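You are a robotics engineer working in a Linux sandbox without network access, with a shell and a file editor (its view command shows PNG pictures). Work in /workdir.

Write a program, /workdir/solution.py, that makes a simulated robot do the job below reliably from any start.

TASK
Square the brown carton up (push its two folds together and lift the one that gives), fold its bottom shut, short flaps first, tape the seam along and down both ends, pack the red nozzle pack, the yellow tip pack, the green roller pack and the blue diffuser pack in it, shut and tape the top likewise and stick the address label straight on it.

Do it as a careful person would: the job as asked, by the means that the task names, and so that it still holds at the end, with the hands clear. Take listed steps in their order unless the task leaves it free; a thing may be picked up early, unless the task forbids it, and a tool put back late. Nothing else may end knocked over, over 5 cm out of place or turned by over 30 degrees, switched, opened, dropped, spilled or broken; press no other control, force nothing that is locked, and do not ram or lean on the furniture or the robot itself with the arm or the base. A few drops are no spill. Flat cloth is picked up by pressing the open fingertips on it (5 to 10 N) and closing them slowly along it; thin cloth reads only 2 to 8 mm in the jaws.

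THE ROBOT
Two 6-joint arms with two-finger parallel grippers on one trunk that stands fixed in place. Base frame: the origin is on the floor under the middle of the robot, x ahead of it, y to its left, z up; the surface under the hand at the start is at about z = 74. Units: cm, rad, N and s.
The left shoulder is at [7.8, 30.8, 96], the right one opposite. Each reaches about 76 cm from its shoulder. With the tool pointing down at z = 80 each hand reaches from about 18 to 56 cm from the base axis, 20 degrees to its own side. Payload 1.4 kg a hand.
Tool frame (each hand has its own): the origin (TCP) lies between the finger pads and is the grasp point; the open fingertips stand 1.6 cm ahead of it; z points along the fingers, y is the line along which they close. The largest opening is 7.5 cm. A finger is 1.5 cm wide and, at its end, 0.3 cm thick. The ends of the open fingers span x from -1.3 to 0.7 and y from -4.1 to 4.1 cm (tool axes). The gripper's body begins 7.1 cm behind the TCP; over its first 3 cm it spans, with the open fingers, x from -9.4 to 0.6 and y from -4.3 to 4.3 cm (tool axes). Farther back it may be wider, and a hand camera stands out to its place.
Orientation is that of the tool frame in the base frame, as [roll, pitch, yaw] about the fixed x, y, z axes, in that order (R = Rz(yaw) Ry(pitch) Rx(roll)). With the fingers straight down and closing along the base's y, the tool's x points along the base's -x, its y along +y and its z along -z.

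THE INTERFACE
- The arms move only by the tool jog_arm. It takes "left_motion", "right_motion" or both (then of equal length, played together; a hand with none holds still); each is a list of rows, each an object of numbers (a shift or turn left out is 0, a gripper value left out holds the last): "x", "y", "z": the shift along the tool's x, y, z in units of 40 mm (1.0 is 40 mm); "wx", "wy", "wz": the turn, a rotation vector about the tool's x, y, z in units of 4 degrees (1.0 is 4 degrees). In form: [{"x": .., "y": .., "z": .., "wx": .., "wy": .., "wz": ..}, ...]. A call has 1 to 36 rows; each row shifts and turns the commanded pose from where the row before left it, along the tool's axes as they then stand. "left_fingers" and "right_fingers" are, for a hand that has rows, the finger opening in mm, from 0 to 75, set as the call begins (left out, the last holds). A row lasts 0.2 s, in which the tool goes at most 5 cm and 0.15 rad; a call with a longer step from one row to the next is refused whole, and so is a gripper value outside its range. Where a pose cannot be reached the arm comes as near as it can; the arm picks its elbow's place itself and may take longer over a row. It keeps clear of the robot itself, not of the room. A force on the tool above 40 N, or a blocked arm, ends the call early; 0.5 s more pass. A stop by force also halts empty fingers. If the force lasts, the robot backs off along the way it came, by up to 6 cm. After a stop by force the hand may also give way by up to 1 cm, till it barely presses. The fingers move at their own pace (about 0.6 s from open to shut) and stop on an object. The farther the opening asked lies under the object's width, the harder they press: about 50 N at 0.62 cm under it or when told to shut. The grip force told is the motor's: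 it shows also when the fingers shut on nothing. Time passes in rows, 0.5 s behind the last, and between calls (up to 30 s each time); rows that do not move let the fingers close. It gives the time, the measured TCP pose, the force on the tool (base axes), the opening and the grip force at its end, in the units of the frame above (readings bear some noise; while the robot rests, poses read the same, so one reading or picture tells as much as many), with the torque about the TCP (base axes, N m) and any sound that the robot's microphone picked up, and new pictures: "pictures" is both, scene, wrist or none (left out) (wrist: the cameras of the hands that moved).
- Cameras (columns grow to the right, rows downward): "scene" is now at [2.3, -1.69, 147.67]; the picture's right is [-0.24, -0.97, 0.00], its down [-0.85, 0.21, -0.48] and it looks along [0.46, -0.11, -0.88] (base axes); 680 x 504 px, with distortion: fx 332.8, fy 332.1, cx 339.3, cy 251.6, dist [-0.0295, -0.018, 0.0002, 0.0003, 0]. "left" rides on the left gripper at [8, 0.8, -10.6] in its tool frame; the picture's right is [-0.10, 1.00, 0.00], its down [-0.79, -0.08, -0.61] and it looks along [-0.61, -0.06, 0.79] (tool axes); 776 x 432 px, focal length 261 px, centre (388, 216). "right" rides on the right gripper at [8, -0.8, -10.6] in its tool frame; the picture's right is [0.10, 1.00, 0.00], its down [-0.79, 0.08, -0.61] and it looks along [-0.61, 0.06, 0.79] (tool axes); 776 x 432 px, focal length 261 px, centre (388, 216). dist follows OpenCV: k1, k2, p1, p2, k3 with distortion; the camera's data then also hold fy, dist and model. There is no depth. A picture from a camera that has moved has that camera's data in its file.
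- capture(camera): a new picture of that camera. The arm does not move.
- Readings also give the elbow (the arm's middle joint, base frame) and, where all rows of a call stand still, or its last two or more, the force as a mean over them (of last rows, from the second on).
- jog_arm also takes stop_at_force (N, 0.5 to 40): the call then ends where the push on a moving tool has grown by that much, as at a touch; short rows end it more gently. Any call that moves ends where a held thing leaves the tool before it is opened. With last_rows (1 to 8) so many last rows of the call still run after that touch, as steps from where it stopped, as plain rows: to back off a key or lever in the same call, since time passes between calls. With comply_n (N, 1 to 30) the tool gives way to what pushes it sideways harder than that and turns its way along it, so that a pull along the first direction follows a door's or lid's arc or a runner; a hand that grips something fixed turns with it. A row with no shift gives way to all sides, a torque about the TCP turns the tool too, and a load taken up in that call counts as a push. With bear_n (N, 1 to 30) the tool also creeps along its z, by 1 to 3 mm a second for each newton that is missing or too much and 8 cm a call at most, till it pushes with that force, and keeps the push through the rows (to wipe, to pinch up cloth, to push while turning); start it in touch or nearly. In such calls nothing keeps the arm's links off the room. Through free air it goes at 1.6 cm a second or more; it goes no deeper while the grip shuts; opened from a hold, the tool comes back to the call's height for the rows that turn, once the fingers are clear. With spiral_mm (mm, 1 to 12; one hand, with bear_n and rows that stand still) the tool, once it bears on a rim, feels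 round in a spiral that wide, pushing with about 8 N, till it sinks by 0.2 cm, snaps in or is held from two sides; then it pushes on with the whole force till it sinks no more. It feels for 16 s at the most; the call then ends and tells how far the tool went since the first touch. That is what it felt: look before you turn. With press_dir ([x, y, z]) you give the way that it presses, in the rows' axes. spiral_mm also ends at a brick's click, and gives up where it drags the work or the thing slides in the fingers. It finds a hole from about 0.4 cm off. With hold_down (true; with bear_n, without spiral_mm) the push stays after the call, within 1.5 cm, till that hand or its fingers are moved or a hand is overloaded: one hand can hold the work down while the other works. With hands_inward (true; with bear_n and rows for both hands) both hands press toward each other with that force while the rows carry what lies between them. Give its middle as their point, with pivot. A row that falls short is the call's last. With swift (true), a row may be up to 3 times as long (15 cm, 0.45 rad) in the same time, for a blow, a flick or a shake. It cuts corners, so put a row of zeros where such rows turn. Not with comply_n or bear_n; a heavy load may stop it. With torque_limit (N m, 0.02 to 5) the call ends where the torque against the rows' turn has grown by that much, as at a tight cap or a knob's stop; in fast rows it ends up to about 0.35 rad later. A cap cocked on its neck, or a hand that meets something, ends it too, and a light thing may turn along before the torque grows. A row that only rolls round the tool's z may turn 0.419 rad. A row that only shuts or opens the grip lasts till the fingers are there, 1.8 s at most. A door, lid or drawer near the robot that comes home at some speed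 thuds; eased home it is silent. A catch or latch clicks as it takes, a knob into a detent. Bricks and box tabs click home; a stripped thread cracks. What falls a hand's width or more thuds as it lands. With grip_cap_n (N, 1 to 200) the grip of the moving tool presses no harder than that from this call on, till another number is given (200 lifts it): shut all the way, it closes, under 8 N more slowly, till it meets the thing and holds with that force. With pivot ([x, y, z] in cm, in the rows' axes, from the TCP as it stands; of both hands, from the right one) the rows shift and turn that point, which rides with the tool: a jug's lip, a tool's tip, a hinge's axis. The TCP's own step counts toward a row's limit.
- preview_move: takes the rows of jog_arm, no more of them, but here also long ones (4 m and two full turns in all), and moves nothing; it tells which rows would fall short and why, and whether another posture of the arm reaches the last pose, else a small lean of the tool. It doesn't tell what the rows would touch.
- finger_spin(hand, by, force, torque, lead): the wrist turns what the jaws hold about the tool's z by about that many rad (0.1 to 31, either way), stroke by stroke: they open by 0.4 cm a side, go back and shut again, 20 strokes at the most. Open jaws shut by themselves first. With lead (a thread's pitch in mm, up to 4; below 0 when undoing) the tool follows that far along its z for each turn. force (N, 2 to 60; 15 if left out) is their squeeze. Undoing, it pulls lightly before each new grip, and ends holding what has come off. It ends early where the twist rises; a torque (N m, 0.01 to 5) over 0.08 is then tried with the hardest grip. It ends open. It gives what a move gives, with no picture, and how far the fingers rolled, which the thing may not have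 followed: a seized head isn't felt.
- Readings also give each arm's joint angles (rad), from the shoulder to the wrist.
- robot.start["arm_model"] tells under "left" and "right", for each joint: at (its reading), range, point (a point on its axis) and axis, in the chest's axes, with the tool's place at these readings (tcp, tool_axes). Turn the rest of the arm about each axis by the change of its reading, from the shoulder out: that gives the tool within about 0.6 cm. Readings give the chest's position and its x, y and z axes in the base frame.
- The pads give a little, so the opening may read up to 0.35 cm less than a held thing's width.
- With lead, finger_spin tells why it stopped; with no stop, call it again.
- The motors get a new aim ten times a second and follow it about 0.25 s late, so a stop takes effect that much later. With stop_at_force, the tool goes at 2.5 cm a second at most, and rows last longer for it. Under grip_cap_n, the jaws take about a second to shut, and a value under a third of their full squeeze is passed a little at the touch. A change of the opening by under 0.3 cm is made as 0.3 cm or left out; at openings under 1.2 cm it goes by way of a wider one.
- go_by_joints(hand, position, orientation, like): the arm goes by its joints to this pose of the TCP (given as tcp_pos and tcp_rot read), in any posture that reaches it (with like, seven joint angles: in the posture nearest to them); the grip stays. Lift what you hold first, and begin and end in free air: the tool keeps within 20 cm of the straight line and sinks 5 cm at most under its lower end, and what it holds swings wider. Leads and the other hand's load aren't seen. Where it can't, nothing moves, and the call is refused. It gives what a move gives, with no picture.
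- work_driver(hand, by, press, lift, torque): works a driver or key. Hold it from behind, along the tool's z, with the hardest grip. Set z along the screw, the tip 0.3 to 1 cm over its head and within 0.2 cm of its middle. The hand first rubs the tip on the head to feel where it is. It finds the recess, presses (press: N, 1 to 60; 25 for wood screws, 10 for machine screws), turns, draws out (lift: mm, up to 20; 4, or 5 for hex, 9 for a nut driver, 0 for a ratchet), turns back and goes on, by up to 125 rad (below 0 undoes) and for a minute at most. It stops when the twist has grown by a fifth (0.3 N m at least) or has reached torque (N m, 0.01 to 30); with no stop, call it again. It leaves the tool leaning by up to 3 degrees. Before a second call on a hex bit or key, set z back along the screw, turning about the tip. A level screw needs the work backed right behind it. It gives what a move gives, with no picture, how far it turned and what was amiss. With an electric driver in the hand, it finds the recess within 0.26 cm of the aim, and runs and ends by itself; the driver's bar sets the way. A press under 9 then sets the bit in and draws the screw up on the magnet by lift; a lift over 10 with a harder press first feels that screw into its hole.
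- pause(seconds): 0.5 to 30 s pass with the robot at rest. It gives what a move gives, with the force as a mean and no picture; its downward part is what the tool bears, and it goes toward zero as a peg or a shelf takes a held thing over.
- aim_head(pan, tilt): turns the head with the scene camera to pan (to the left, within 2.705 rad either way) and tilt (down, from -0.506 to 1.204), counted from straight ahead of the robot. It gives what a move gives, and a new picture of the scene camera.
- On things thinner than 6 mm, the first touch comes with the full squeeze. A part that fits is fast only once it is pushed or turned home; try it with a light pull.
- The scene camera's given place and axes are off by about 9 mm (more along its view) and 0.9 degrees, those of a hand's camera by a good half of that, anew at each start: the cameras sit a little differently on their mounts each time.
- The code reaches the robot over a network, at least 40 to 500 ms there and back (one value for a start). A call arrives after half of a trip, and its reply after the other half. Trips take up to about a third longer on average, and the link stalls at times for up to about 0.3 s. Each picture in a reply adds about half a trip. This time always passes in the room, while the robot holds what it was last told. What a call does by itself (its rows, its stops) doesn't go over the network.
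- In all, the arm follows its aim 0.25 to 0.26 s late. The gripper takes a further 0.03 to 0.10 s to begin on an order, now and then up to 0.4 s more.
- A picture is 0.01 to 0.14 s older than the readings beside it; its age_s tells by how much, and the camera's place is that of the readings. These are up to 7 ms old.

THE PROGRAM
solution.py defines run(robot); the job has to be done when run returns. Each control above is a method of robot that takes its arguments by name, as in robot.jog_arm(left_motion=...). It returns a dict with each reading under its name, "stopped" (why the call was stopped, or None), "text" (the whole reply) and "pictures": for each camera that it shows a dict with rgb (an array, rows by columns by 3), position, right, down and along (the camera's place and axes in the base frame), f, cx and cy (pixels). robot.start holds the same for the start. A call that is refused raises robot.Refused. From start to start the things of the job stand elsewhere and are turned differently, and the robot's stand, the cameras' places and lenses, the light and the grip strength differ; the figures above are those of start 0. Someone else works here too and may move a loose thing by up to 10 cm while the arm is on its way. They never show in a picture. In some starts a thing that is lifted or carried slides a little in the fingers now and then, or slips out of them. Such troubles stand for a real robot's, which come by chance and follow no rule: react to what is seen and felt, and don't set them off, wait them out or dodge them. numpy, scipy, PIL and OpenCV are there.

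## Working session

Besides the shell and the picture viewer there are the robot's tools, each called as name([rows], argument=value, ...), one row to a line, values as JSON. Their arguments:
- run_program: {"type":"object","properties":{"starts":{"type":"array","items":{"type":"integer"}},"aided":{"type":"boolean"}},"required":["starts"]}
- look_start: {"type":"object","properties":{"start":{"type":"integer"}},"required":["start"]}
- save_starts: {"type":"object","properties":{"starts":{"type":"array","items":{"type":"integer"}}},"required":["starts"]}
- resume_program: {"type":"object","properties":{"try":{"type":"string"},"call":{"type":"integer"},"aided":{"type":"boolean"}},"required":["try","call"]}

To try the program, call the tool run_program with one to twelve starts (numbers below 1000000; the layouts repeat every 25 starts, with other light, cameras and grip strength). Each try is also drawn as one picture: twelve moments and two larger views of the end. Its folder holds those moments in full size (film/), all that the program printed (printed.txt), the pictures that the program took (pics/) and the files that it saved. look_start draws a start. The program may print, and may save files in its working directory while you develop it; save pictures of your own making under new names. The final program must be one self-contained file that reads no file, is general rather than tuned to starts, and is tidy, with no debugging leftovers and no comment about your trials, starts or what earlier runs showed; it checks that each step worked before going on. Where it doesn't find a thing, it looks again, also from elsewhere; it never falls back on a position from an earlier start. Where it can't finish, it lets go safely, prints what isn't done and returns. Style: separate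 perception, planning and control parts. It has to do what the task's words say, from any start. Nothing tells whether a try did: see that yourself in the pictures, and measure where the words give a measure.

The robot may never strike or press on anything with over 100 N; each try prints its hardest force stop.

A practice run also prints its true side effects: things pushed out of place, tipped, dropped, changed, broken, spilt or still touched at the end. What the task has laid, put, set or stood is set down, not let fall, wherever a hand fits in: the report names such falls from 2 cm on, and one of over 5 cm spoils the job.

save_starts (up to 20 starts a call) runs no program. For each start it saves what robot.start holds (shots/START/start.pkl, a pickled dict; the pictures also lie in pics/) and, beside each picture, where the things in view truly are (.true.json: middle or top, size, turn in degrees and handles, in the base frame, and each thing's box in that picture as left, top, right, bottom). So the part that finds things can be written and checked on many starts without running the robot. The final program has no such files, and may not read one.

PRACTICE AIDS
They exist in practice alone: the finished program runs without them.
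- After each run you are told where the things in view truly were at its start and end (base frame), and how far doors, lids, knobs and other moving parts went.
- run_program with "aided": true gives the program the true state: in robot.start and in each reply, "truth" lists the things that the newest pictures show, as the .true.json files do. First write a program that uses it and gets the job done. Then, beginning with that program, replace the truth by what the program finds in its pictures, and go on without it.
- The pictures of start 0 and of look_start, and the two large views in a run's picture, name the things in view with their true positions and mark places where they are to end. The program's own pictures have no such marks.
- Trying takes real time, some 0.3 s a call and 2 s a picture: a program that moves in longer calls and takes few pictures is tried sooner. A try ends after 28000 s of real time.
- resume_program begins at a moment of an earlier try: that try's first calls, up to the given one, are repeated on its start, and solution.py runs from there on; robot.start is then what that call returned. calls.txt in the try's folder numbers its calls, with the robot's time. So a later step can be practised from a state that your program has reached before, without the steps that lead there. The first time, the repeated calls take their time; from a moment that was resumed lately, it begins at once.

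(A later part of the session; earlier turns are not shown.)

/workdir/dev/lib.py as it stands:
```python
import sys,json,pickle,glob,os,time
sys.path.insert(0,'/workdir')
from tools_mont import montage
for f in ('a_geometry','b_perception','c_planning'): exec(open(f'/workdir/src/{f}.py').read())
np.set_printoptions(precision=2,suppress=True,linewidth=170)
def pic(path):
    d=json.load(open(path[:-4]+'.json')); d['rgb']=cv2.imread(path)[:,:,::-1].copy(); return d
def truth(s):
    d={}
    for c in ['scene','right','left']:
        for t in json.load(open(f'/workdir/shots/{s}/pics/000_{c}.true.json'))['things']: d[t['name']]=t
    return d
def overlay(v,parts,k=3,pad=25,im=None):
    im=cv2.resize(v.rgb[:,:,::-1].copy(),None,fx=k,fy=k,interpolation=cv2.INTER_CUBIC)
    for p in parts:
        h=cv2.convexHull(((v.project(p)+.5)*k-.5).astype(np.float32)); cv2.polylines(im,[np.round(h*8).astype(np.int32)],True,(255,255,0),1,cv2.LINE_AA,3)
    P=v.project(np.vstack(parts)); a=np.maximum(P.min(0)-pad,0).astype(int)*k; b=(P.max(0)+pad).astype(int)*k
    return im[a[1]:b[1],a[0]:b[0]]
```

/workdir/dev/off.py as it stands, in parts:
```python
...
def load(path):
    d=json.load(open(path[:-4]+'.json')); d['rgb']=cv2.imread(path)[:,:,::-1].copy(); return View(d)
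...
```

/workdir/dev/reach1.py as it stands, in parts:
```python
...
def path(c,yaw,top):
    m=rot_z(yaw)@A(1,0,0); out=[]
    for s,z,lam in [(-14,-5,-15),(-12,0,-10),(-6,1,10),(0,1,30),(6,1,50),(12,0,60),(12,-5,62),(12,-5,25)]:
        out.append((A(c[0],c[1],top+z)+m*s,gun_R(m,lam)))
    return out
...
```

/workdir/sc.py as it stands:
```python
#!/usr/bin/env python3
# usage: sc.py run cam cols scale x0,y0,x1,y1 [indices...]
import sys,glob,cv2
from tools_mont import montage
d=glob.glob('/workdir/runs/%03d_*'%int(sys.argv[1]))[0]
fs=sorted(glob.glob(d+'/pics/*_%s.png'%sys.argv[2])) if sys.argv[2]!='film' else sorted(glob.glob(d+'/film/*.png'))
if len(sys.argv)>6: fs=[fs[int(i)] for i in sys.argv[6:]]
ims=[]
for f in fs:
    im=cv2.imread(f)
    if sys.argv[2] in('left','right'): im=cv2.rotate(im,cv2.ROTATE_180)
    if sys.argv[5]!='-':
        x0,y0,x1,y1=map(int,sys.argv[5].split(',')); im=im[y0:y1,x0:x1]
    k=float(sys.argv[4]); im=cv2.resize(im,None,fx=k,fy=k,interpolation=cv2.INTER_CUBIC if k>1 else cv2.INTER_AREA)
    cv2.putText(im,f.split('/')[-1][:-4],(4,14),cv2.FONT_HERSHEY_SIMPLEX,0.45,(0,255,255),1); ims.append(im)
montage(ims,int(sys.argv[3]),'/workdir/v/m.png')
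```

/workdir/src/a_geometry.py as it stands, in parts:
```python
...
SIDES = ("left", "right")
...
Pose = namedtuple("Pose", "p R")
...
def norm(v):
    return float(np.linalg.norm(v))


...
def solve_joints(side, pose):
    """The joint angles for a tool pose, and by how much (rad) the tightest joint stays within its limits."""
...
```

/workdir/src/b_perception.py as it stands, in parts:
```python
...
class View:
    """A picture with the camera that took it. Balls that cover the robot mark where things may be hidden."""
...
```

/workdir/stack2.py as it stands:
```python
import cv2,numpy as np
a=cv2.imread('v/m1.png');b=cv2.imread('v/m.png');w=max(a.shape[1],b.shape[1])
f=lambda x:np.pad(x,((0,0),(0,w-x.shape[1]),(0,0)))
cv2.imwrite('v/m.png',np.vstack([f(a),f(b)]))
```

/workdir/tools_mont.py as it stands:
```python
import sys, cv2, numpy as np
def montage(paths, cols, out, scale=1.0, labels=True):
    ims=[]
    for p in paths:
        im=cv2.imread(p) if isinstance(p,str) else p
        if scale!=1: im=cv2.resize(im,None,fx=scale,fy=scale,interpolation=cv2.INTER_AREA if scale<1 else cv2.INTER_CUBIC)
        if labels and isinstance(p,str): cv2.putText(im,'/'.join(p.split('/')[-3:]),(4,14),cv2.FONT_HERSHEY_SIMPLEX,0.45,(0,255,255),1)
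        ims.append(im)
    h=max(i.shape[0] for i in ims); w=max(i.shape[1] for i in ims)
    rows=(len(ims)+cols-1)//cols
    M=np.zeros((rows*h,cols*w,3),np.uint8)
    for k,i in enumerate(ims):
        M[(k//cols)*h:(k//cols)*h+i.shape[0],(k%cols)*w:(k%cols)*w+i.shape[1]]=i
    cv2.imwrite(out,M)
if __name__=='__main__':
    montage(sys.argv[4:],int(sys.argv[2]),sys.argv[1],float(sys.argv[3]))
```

```bash
cd /workdir; grep -l " lw " runs/*/printed.txt; for r in $(grep -l " lw " runs/*/printed.txt | tail -3); do echo $r; grep " lw " $r | cut -c1-170; done; ls runs/069_start5/pics | wc -l; ls runs/069_start5/pics | grep png | tr '\n' ' ' | cut -c1-1500
```

```text
runs/019_start20/printed.txt
runs/021_start14/printed.txt
runs/022_start5/printed.txt
runs/023_start14/printed.txt
runs/025_start5/printed.txt
runs/026_start5/printed.txt
runs/027_start5/printed.txt
runs/025_start5/printed.txt
  # 8 4 lw 2.0 tilt 0 L [-0.06  0.07  0.02] [0.8, 2.9, 8.2] 1 R [-0.36  0.11  0.14] [-0.8, -2.0, -0.2] 1 None
  # 10 7 lw 2.0 tilt 1 L [-0.07 -0.01  0.05] [0.8, 3.8, 6.3] 1 R [-0.46  0.33  0.18] [-1.0, -5.8, -3.2] 1 None
  # 12 10 lw 2.0 tilt 4 L [-0.08 -0.08  0.11] [4.6, 6.9, 4.8] 1 R [-0.21  0.47  0.38] [-0.2, -10.1, -2.6] 1 None
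  # 14 13 lw 2.0 tilt 5 L [-0.09 -0.16  0.11] [2.4, 7.7, 6.4] 1 R [-0.23  0.61  0.61] [-3.7, -8.6, -0.1] 2 None
  # 16 16 lw 16.2 tilt 0 L [-0.1  -0.22  0.11] [1.2, 10.8, 7.3] 1 R [-0.27  1.08  0.86] [-3.2, -12.4, 2.2] 3 None
  # 26 4 lw 2.0 tilt 0 L [-0.09  0.05  0.11] [-1.3, 3.2, 5.7] 0 R [-0.15  0.03  0.26] [-1.9, -0.4, 1.2] 1 None
  # 28 7 lw 5.4 tilt 0 L [-0.09 -0.04  0.12] [-2.0, 4.9, 6.5] 0 R [-0.35  0.26  0.46] [-0.8, -4.9, -1.4] 1 None
  # 30 10 lw 10.4 tilt 1 L [-0.11 -0.13  0.16] [3.1, 6.1, 6.4] 0 R [-0.29  0.54  0.5 ] [-1.1, -7.6, -1.7] 2 None
  # 40 4 lw 2.0 tilt 0 L [-0.11  0.05  0.14] [-1.5, 3.1, 7.6] 1 R [0.03 0.06 0.48] [-1.1, -3.2, 2.4] 0 None
  # 42 7 lw 4.5 tilt 0 L [-0.09 -0.05  0.16] [2.1, 4.5, 6.1] 1 R [-0.17  0.2   0.45] [-0.6, -4.7, -2.6] 1 None
  # 44 10 lw 8.9 tilt 1 L [-0.12 -0.16  0.2 ] [5.8, 7.3, 6.0] 1 R [-0.27  0.47  0.52] [-4.5, -8.1, 1.4] 1 None
  # 46 13 lw 14.0 tilt 0 L [-0.14 -0.2   0.21] [3.4, 7.1, 6.4] 1 R [-0.25  0.75  0.69] [-5.5, -10.3, 1.7] 2 None
  # 56 4 lw 2.1 tilt 1 L [-0.06  0.01  0.  ] [1.8, 3.0, 6.1] 1 R [-0.46  0.15  0.09] [-1.9, -1.7, 0.3] 1 None
  # 58 7 lw 4.5 tilt 1 L [-0.12 -0.07  0.05] [3.6, 4.8, 5.8] 1 R [-0.1   0.22  0.37] [-1.9, -4.8, -1.1] 1 None
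  # 60 10 lw 8.6 tilt 2 L [-0.11 -0.15  0.08] [1.7, 7.6, 7.0] 1 R [-0.23  0.5   0.53] [-1.5, -7.3, -0.6] 1 None
  # 62 13 lw 14.9 tilt 1 L [-0.13 -0.24  0.08] [2.5, 7.7, 6.9] 1 R [-0.25  0.87  0.8 ] [-4.3, -9.1, 0.0] 3 None
runs/026_start5/printed.txt
  # 8 4 lw 2.0 178.0 tilt 0 [0.06 0.63 0.2 ] -103.0 L [-0.05  0.03  0.15] [1.1, 2.4, 7.2] R [-0.12  0.    0.29] [0.2, -2.4, 0.1] None
  # 10 7 lw 2.0 178.0 tilt 2 [-0.04  0.61  0.6 ] -104.0 L [-0.05 -0.07  0.16] [1.6, 4.0, 6.6] R [-0.53  0.19  0.26] [-1.6, -5.6, -2.3] None
  # 12 10 lw 2.5 177.5 tilt 4 [0.06 0.63 1.  ] -104.0 L [-0.06 -0.12  0.16] [0.6, 6.4, 7.0] R [-0.4   0.42  0.38] [-1.9, -7.6, -0.9] None
  # 14 13 lw 13.3 166.7 tilt 2 [0.06 0.63 0.6 ] -104.0 L [-0.04 -0.22  0.16] [-1.2, 8.9, 6.8] R [-0.45  0.83  0.65] [-1.3, -9.6, -0.4] None
  # 16 30 lw 13.7 166.3 tilt 6 [0.11 0.85 1.2 ] -103.0 L [-0.05  0.18  0.11] [-0.3, 4.1, 7.4] R [-0.16 -0.69 -0.11] [-1.5, -6.3, -0.1] None
  # 18 70 lw 66.6 113.4 tilt 0 [-0.    1.33  0.2 ] -104.0 L [ 0.05  0.83 -0.05] [3.9, 4.0, 5.6] R [-0.22 -0.03  0.12] [-1.6, -1.2, -0.2] None
  # 20 100 lw 97.6 82.4 tilt 1 [-0.02  1.43  0.3 ] -103.0 L [ 0.03  0.82 -0.14] [-0.1, 2.9, 5.6] R [-0.07  0.12  0.69] [-0.1, -1.9, 2.6] None
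  # 22 110 lw 108.4 71.6 tilt 1 [-0.02  1.43  0.3 ] -103.0 L [ 0.03  0.82 -0.14] [-0.5, 2.5, 5.2] R [0.1  0.32 0.85] [-2.0, -1.6, 3.0] None
  # 24 133 lw 131.5 48.5 tilt 0 [-0.05  1.53  0.2 ] -103.0 L [0.08 6.83 0.53] [-2.5, -0.9, 1.2] R [-0.32 -0.39 -0.03] [-1.5, -1.6, 0.3] None
  # 26 105 lw 101.2 78.8 tilt 0 [-0.14  1.92  0.2 ] -103.0 L [0.09 6.82 0.54] [-1.3, -1.1, 0.4] R [-0.11 -0.24 -0.32] [1.8, 1.1, -0.5] None
  # 28 0 lw 70.1 109.9 tilt 0 [-0.06  2.04  0.2 ] -103.0 L [0.09 6.81 0.54] [-0.8, 0.6, 0.7] R [-0.05  0.13  0.21] [1.2, 0.7, -2.4] None
runs/027_start5/printed.txt
  # 2 held lw 131.6 tilt 0 [-0.14  1.51  0.2 ] -103.0 R [-0.25 -1.   -0.02] [-1.8, -2.0, 0.7] None
  # 5 rest lw 87.3 tilt 0 [-0.07  1.63  0.2 ] -103.0 R [-0.32 -0.21 -0.15] [0.4, -0.7, 0.0] None
  # 9 142 lw 109.5 tilt 0 [-0.63  9.4   0.2 ] -107.0 R [-0.96 -1.35 -1.87] [-2.1, -2.3, 0.5] None
  # 12 rest lw 87.3 tilt 0 [-0.55  9.93  0.2 ] -107.0 R [-0.1  -0.32  0.12] [1.3, -0.1, 1.1] None
  # 16 150 lw 106.8 tilt 0 [-0.66 11.75  0.2 ] -108.0 R [-0.58 -0.85 -1.06] [-2.1, -0.4, 1.6] None
  # 19 rest lw 87.3 tilt 0 [-0.56 12.19  0.2 ] -108.0 R [-0.08 -0.04  0.42] [-0.1, 0.4, -0.3] None
  # 20 later lw 87.3 tilt 0 [-0.56 12.19  0.2 ] -108.0 R [-0.08 -0.04  0.42] [-0.1, 0.4, -0.3] None
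154
356_scene.png 359_scene.png 360_left.png 363_left.png 370_scene.png 371_left.png 373_left.png 376_scene.png 377_left.png 380_left.png 386_scene.png 387_left.png 389_left.png 392_scene.png 393_left.png 396_left.png 398_left.png 406_scene.png 407_left.png 409_left.png 412_scene.png 413_left.png 416_left.png 422_scene.png 423_left.png 425_left.png 428_scene.png 429_left.png 431_scene.png 436_scene.png 442_scene.png 448_scene.png 450_scene.png 452_scene.png 454_scene.png 456_scene.png 458_scene.png 460_scene.png 463_scene.png 468_scene.png 470_scene.png 472_scene.png 474_scene.png 476_scene.png 478_scene.png 480_scene.png 483_scene.png 491_scene.png 495_scene.png 497_scene.png 499_scene.png 501_scene.png 508_scene.png 511_scene.png 513_scene.png 515_scene.png 517_scene.png 519_scene.png 521_scene.png 523_scene.png 525_scene.png 527_scene.png 531_scene.png 533_scene.png 535_scene.png 540_scene.png 542_scene.png 544_scene.png 546_scene.png 548_scene.png 550_scene.png 552_scene.png 554_scene.png 556_scene.png 558_scene.png 567_scene.png 569_scene.png 
```

```bash
cd /workdir; ls runs/026_start5/pics | grep png | tr '\n' ' '; ./sc.py 26 scene 3 1.6 150,90,520,330 0 4 5 6 7 9 >/dev/null; cp v/m.png v/m1.png; python3 - <<'E'
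import glob
fs=sorted(glob.glob('/workdir/runs/069_start5/pics/*_scene.png')); print([(i,f[-13:-10]) for i,f in enumerate(fs) if int(f[-13:-10]) in (511,515,517,527,535,544,546,556)])
E
./sc.py 69 scene 3 1.6 150,60,520,300 32 34 35 40 43 46; python3 stack2.py
```

```text
058_scene.png 066_scene.png 068_scene.png 070_scene.png 072_scene.png 074_scene.png 076_scene.png 078_scene.png 080_scene.png 082_scene.png 084_scene.png 086_scene.png [(35, '511'), (37, '515'), (38, '517'), (43, '527'), (46, '535'), (49, '544'), (50, '546'), (55, '556')]
```

View /workdir/v/m.png

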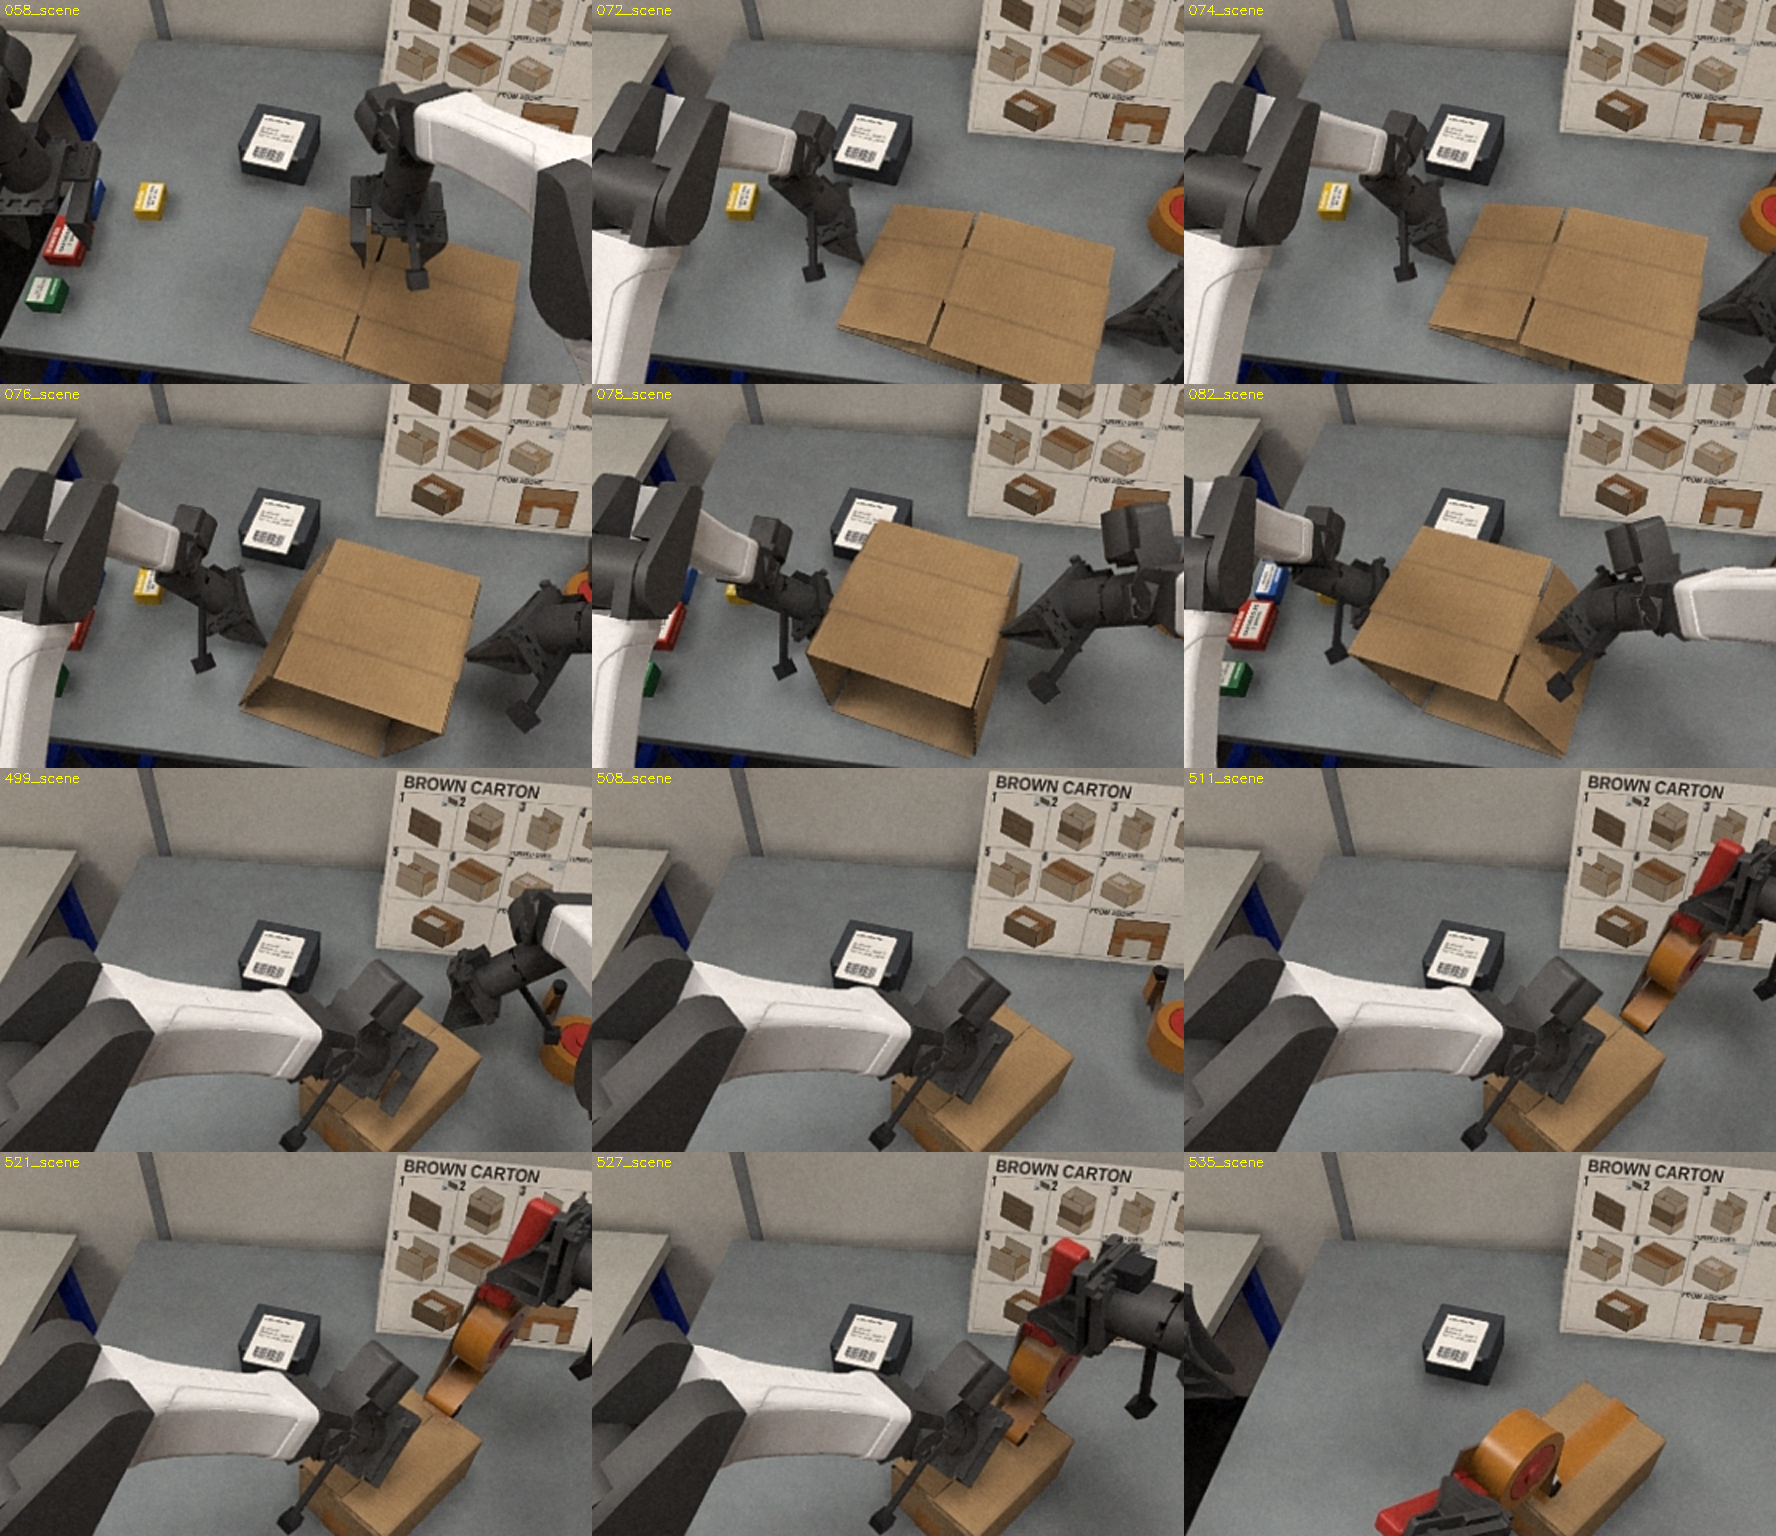

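```bash
cd /workdir/dev; cat > t7.py <<'E'
from lib import *
ims=[]
for n in (511,515,521,535):
    v=View(pic(f'/workdir/runs/069_start5/pics/{n}_scene.png'))
    h,s,l=v.tones
    x0,y0,x1,y1=(385,95,505,235) if n!=535 else (290,190,410,330)
    up=lambda a: cv2.resize(a[y0:y1,x0:x1],None,fx=3.6,fy=3.6,interpolation=cv2.INTER_NEAREST)
    ims.append(up(v.rgb[:,:,::-1]))
    ims.append(up(cv2.applyColorMap(np.clip(s*200,0,255).astype(np.uint8),cv2.COLORMAP_JET)))
montage(ims,4,'/workdir/v/m.png')
E
python3 t7.py; grep -n "true" ../runs/069_start5/printed.txt | cut -c1-200 | head -40
```

```text
57:157 ready true [  0.8 -17.    5.8] off [ 0.6 -1.3 -0.4] lam -6 roll -2 yaw 1 box [45.  -6.8] -38.0 90 bB=90 bT=91 fB=90 fT=90 F [ 0.5 -0.3 -1.3]  
58:161 -14.0 3.9 (0, 0) true [  0.2 -14.1   4.2] off [ 0.6 -1.2 -0.4] lam -7 roll -2 yaw 1 box [45.  -6.8] -38.0 90 bB=90 bT=91 fB=90 fT=90 F [ 1.5 -0.1 -0.7]  
59:163 -12.6 3.9 (5, 0) true [ -0.5 -12.6   4.5] off [ 0.5 -1.8 -0.4] lam -7 roll -2 yaw 1 box [45.  -6.8] -38.0 90 bB=90 bT=91 fB=90 fT=90 F [ 1.4  4.6 -1.2]  rip
60:165 -12.6 9.9 (4, 0) true [ -0.5 -12.6   9.6] off [ 0.4 -1.8 -0.6] lam -6 roll -2 yaw 0 box [45.  -6.8] -38.0 90 bB=90 bT=91 fB=90 fT=90 F [-0.2  3.8  0.4]  snap, rip, rip
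61:167 -12.6 10.4 (3.5, 0) true [  0.3 -11.1  11.6] off [ 0.6 -1.4 -0.3] lam -7 roll -3 yaw 1 box [45.  -6.8] -38.0 90 bB=90 bT=91 fB=90 fT=90 F [ 0.1  2.8 -1.6]  rip
62:169 -10.0 11.6 (0, -5) true [-0.6 -8.5 11.6] off [ 0.5 -1.2 -0.3] lam -8 roll -1 yaw 1 box [45.  -6.8] -38.0 90 bB=90 bT=91 fB=90 fT=90 F [ 0.5 -0.6 -5.4]  rip
63:171 -7.0 11.6 (0, -6) true [-0.1 -7.9 11.7] off [ 0.5 -1.5 -0.1] lam -0 roll -1 yaw 0 box [45.  -6.8] -38.0 90 bB=90 bT=91 fB=90 fT=90 F [ 0.5  0.3 -5.7]  
64:173 -4.0 11.6 (0, -6) true [-0.2 -4.5 11.6] off [ 0.4 -1.5 -0. ] lam 5 roll -1 yaw 0 box [45.  -6.8] -38.0 90 bB=90 bT=91 fB=90 fT=90 F [ 0.4  0.1 -5.8]  rip
65:177 0.0 11.6 (0, -6) true [-0.9  0.5 11.6] off [ 0.6 -1.5  0.3] lam 19 roll -0 yaw 1 box [45.  -6.8] -38.0 90 bB=90 bT=91 fB=90 fT=90 F [ 0.7 -0.4 -5.9]  rip, rip, rip
66:179 4.0 11.6 (0, -6) true [-0.8  4.  11.6] off [ 0.5 -1.4  0.9] lam 39 roll 1 yaw 1 box [45.  -6.8] -38.0 90 bB=90 bT=91 fB=90 fT=90 F [ 0.2 -0.5 -5.1]  rip, rip
67:181 7.5 11.6 (0, -6) true [ 0.3  7.6 11.6] off [ 0.6 -1.2  1.3] lam 57 roll 0 yaw 1 box [45.  -6.8] -38.0 90 bB=90 bT=91 fB=90 fT=90 F [ 1.4 -1.3 -5.9]  rip, rip
69:186 11.0 11.6 (0, -6) true [ 0.3 10.6 11.6] off [ 0.7 -1.2  1.4] lam 57 roll -0 yaw 1 box [45.  -6.8] -38.0 90 bB=90 bT=90 fB=90 fT=90 F [ 1.1 -1.  -6.3]  rip
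70:188 12.0 11.6 (0, -5) true [ 0.4 13.1  9.7] off [ 0.8 -0.9  1. ] lam 54 roll 0 yaw 2 box [45.  -6.8] -38.0 90 bB=90 bT=90 fB=90 fT=90 F [ 1.3 -1.9 -3.5]  
71:190 12.6 9.7 (-5, 0) true [-0.9  9.6 11.8] off [ 0.  -1.4  1.3] lam 61 roll -0 yaw -2 box [45.  -6.8] -38.0 90 bB=90 bT=90 fB=90 fT=90 F [ 0.3 -3.7 -2.1]  rip
72:192 12.6 6.4 (-5, 0) true [-0.8  7.5 11.6] off [ 0.6 -0.8  1.6] lam 68 roll -0 yaw -4 box [45.  -6.8] -38.0 90 bB=90 bT=90 fB=90 fT=90 F [ 0.2 -1.5 -6.5]  rip
73:194 12.6 3.4 (-5, 0) true [-0.4  6.2 11.6] off [ 0.5 -0.8  2.2] lam 73 roll -2 yaw -3 box [45.  -6.8] -38.0 90 bB=90 bT=90 fB=90 fT=90 F [  0.1  -1.6 -11. ]  rip
74:196 12.6 3.4 (-4, 0) true [ 1.3  4.7 11.7] off [ 0.1 -1.4  2.1] lam 61 roll -6 yaw -4 box [45.  -6.8] -38.0 90 bB=90 bT=90 fB=90 fT=90 F [  0.1   1.4 -11.1]  rip
75:198 12.6 3.4 (-4, 0) true [ 2.7  4.7 11.8] off [-0.2 -1.7  1.8] lam 51 roll -9 yaw -5 box [45.  -6.8] -38.0 90 bB=90 bT=91 fB=90 fT=90 F [  2.2   0.4 -11.3]  
76:200 12.6 3.4 (-4, 0) true [ 5.1  5.5 11.8] off [-0.3 -1.7  1.3] lam 41 roll -12 yaw -5 box [45.2 -6.9] -38.0 90 bB=90 bT=90 fB=90 fT=90 F [ 0.7  1.2 -9. ]  
77:202 12.6 3.4 (-4, 0) true [ 6.7  6.5 12.1] off [-0.3 -1.7  1. ] lam 33 roll -14 yaw -4 box [45.  -6.8] -38.0 90 bB=90 bT=90 fB=90 fT=90 F [  4.1  -0.9 -10.8]  
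78:204 15.5 4.4 (0, 0) true [ 2.3 15.7  4.7] off [-0.2 -1.7  0.2] lam 21 roll -2 yaw 0 box [45.2 -6.9] -38.0 90 bB=90 bT=90 fB=90 fT=90 F [ 2.3 -1.2 -3.7]  snap
```

View /workdir/v/m.png

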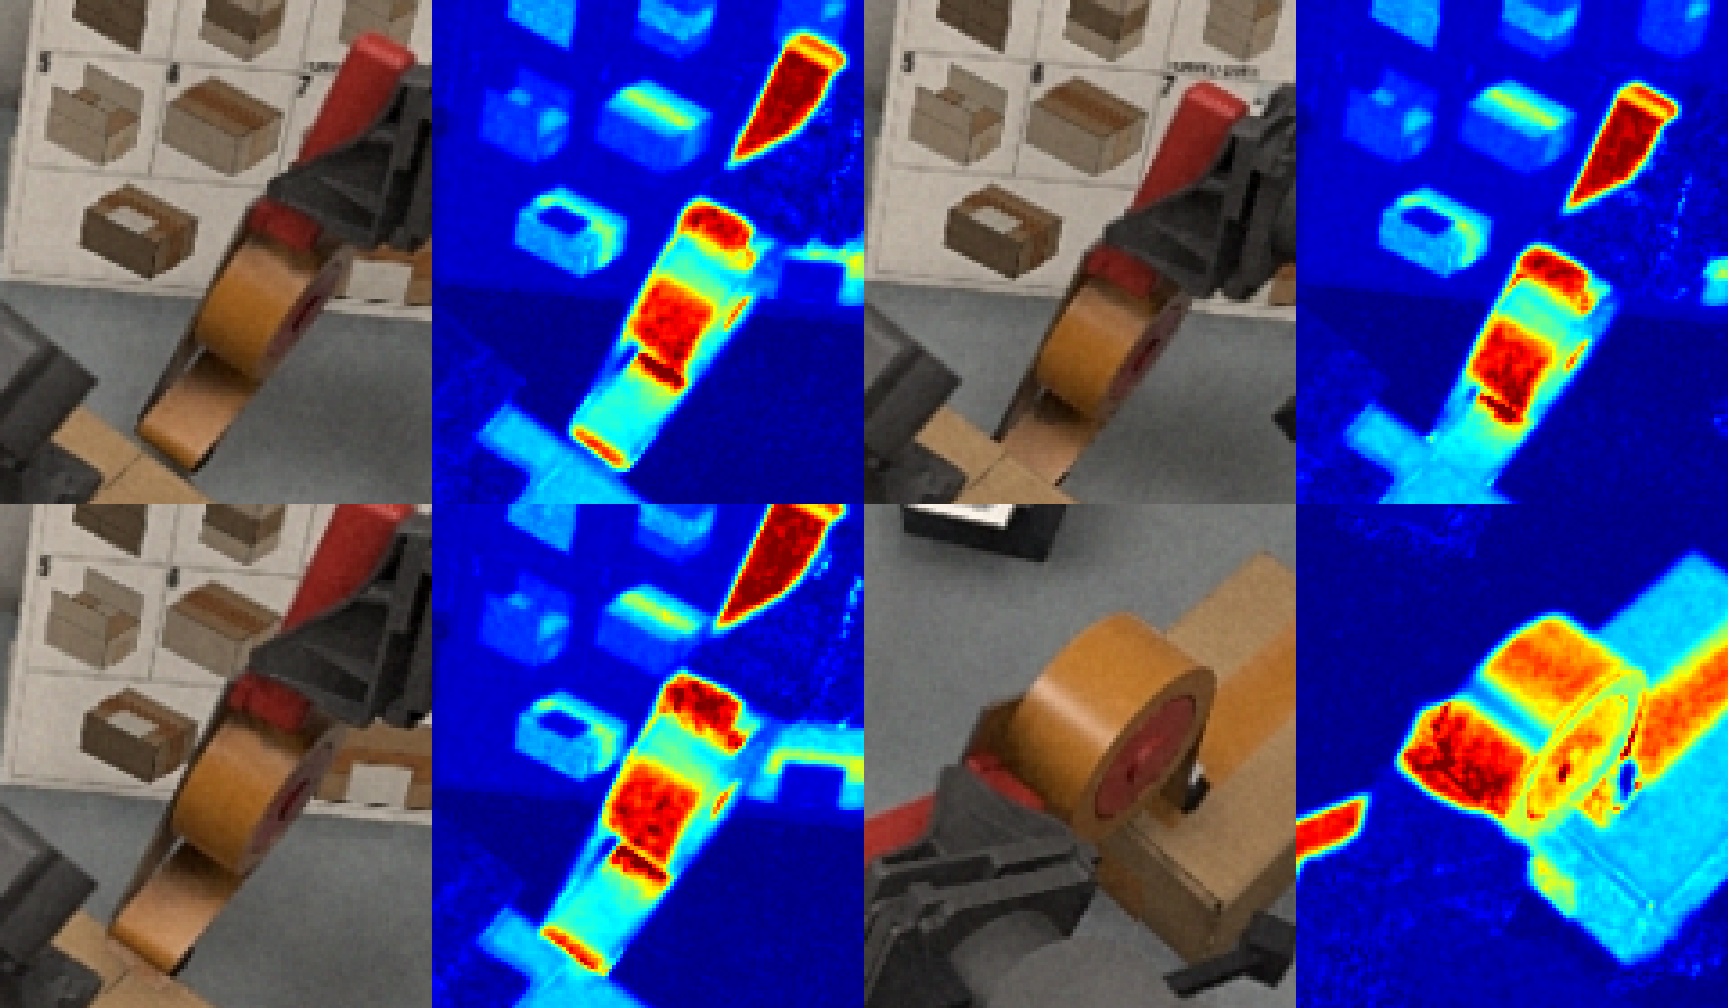

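```bash
cd /workdir/dev; cat > t8.py <<'E'
from lib import *
for run in ('069_start5','073_start0','073_start9','073_start16','073_start3'):
    f=f'/workdir/runs/{run}/log.pkl'
    if not os.path.exists(f): continue
    L=pickle.load(open(f,'rb'))
    for side in SIDES:
        rows=[]; prev=None
        for n,aim,x in L:
            a=Pose(*aim[side]); p=Pose(np.array(x[side+'_tcp_pos']),Rotation.from_euler('xyz',x[side+'_tcp_rot']).as_matrix())
            qa,qp=solve_joints(side,a)[0],solve_joints(side,p)[0]
            if prev is not None and np.abs(qa-prev[0]).max()>0.02 and norm(a.p-p.p)<1.8 and not x['stopped']: rows.append((qa-qp,qp-prev[1],qa,n))
            prev=(qa,qp)
        if not rows: continue
        E=np.array([r[0] for r in rows]); D=np.array([r[1] for r in rows])
        print(run,side,len(rows))
        if run.startswith('069'):
          for j in range(6):
            up,dn=E[D[:,j]>0.03,j]*1000,E[D[:,j]<-0.03,j]*1000
            print('   j',j,'up',np.percentile(up,[10,25,50,75,90]).round(0),'down',np.percentile(dn,[10,25,50,75,90]).round(0))
        else:
          for e,d,_,n in rows: print('   ',(e*1000).round(0),np.sign(d)*(abs(d)>0.03))
E
python3 t8.py
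```

```text
069_start5 left 58
   j 0 up [-7. -5. -1.  2.  4.] down [-7. -4. -2.  1.  7.]
   j 1 up [-0.  2.  8. 17. 21.] down [-8. -2.  4. 10. 19.]
   j 2 up [-31. -23. -11.  -6.   0.] down [-52. -42. -27. -13.  -5.]
   j 3 up [-6.  1. 14. 19. 28.] down [-6. -2.  3.  9. 25.]
   j 4 up [-7. -6. -4.  2.  5.] down [-11.  -9.  -7.  -4.  -2.]
   j 5 up [-8. -6. -3. -1.  1.] down [-12. -10.  -4.  -1.   1.]
069_start5 right 27
   j 0 up [-3.  1.  4.  9. 13.] down [-0.  1.  2.  5.  7.]
   j 1 up [-0.  1.  6. 13. 23.] down [-22. -18.  -8.  -6.   6.]
   j 2 up [-5.  1.  8. 15. 19.] down [-18. -11.  -3.   6.  11.]
   j 3 up [-10.  -7.  -2.   4.   5.] down [-22. -16.  -9.  -6.  -4.]
   j 4 up [-6.  5.  8. 14. 18.] down [-1. -1. -0.  1.  2.]
   j 5 up [-13.   5.   8.  10.  13.] down [-5.  2.  7. 16. 28.]
073_start0 left 4
    [ 0.  7. -5.  1. -4. -8.] [ 1.  1. -1. -1. -1. -1.]
    [-2. -3. -5.  5. -6.  2.] [ 1. -1.  1. -1.  1.  1.]
    [-4. -6. -7. 12. -4.  1.] [-1. -0. -1.  1. -1.  1.]
    [ 5.  3. -4.  5.  6.  5.] [ 1.  1.  1. -1.  1.  1.]
073_start0 right 5
    [-4. -1.  1. -1. -1. -1.] [-1. -1.  1. -1.  0. -1.]
    [ 2.  2.  1. -2. -0. -1.] [ 1.  1. -1. -1. -1. -1.]
    [-3. -5.  3. -2.  0.  5.] [-0. -1.  1. -1.  1.  1.]
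    [ 1. -1.  2.  6. -1. -1.] [-1.  0. -1.  1. -1.  1.]
    [-3.  3.  6. -5. -6. -3.] [ 1.  1.  1. -1.  1.  1.]
073_start9 left 4
    [-2.  3.  1.  1. -5. -6.] [ 1.  1. -1. -1. -1. -1.]
    [-1. -7.  2.  2. -1. -0.] [ 1. -1.  1. -1.  1.  1.]
    [-2. -8. -2.  2. -1.  3.] [-1. -0. -1.  1. -1.  1.]
    [-1. -2. 11. -8. -2. -7.] [ 1.  1.  1. -1.  1.  1.]
073_start9 right 5
    [ -3.   9. -11.   6.  -2.  -5.] [-1. -1.  1. -1.  0. -1.]
    [ 3. -1.  5. -2. -6. -5.] [ 1.  1. -1. -1. -1. -1.]
    [  1. -12.   9.  -3.   7.   2.] [-0. -1.  1. -1.  1.  1.]
    [-3.  5. -1. -0. -6.  2.] [-1.  0. -1.  1. -1.  1.]
    [-3. -3.  5.  1. -6.  3.] [ 1.  1.  1. -1.  1.  1.]
073_start16 left 4
    [-3.  5. -6.  4. -4. -8.] [ 1.  1. -1. -1. -1. -1.]
    [-1. -5. -1. -0.  0.  3.] [ 1. -1.  1. -1.  1.  1.]
    [-4. -4. -5.  5. -6.  3.] [-1. -0. -1.  1. -1.  1.]
    [-3.  4. -1.  1. -7.  2.] [ 1.  1.  1. -1.  1.  1.]
073_start16 right 5
    [-2. -6.  4. -4. -3. -5.] [-1. -1.  1. -1.  0. -1.]
    [ 2. -2.  4. -3.  0. -5.] [ 1.  1. -1. -1. -1. -1.]
    [-2. -3.  2. -2. -1. -4.] [-0. -1.  1. -1.  1.  1.]
    [-4.  5. -1. -4. -8.  0.] [-1.  0. -1.  1. -1.  1.]
    [ 2.  6.  2. -7.  0. -1.] [ 1.  1.  1. -1.  1.  1.]
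073_start3 left 4
    [ -2.   6.  -7.   5.  -2. -10.] [ 1.  1. -1. -1. -1. -1.]
    [-1. -3.  2. -5.  2.  3.] [ 1. -1.  1. -1.  1.  1.]
    [ 1. -8.  2. -2.  1.  6.] [-1. -0. -1.  1. -1.  1.]
    [-1.  8. -3. -9. -2. -1.] [ 1.  1.  1. -1.  1.  1.]
073_start3 right 5
    [ 0. -1. -3.  3.  2.  1.] [-1. -1.  1. -1.  0. -1.]
    [ 1. -1.  3. -4. -5. -1.] [ 1.  1. -1. -1. -1. -1.]
    [  3.  -3.   4. -11.   4.   4.] [-0. -1.  1. -1.  1.  1.]
    [-2. -2.  4. -2. -8.  3.] [-1.  0. -1.  1. -1.  1.]
    [12. -3.  1.  5. 12. 10.] [ 1.  1.  1. -1.  1.  1.]
```

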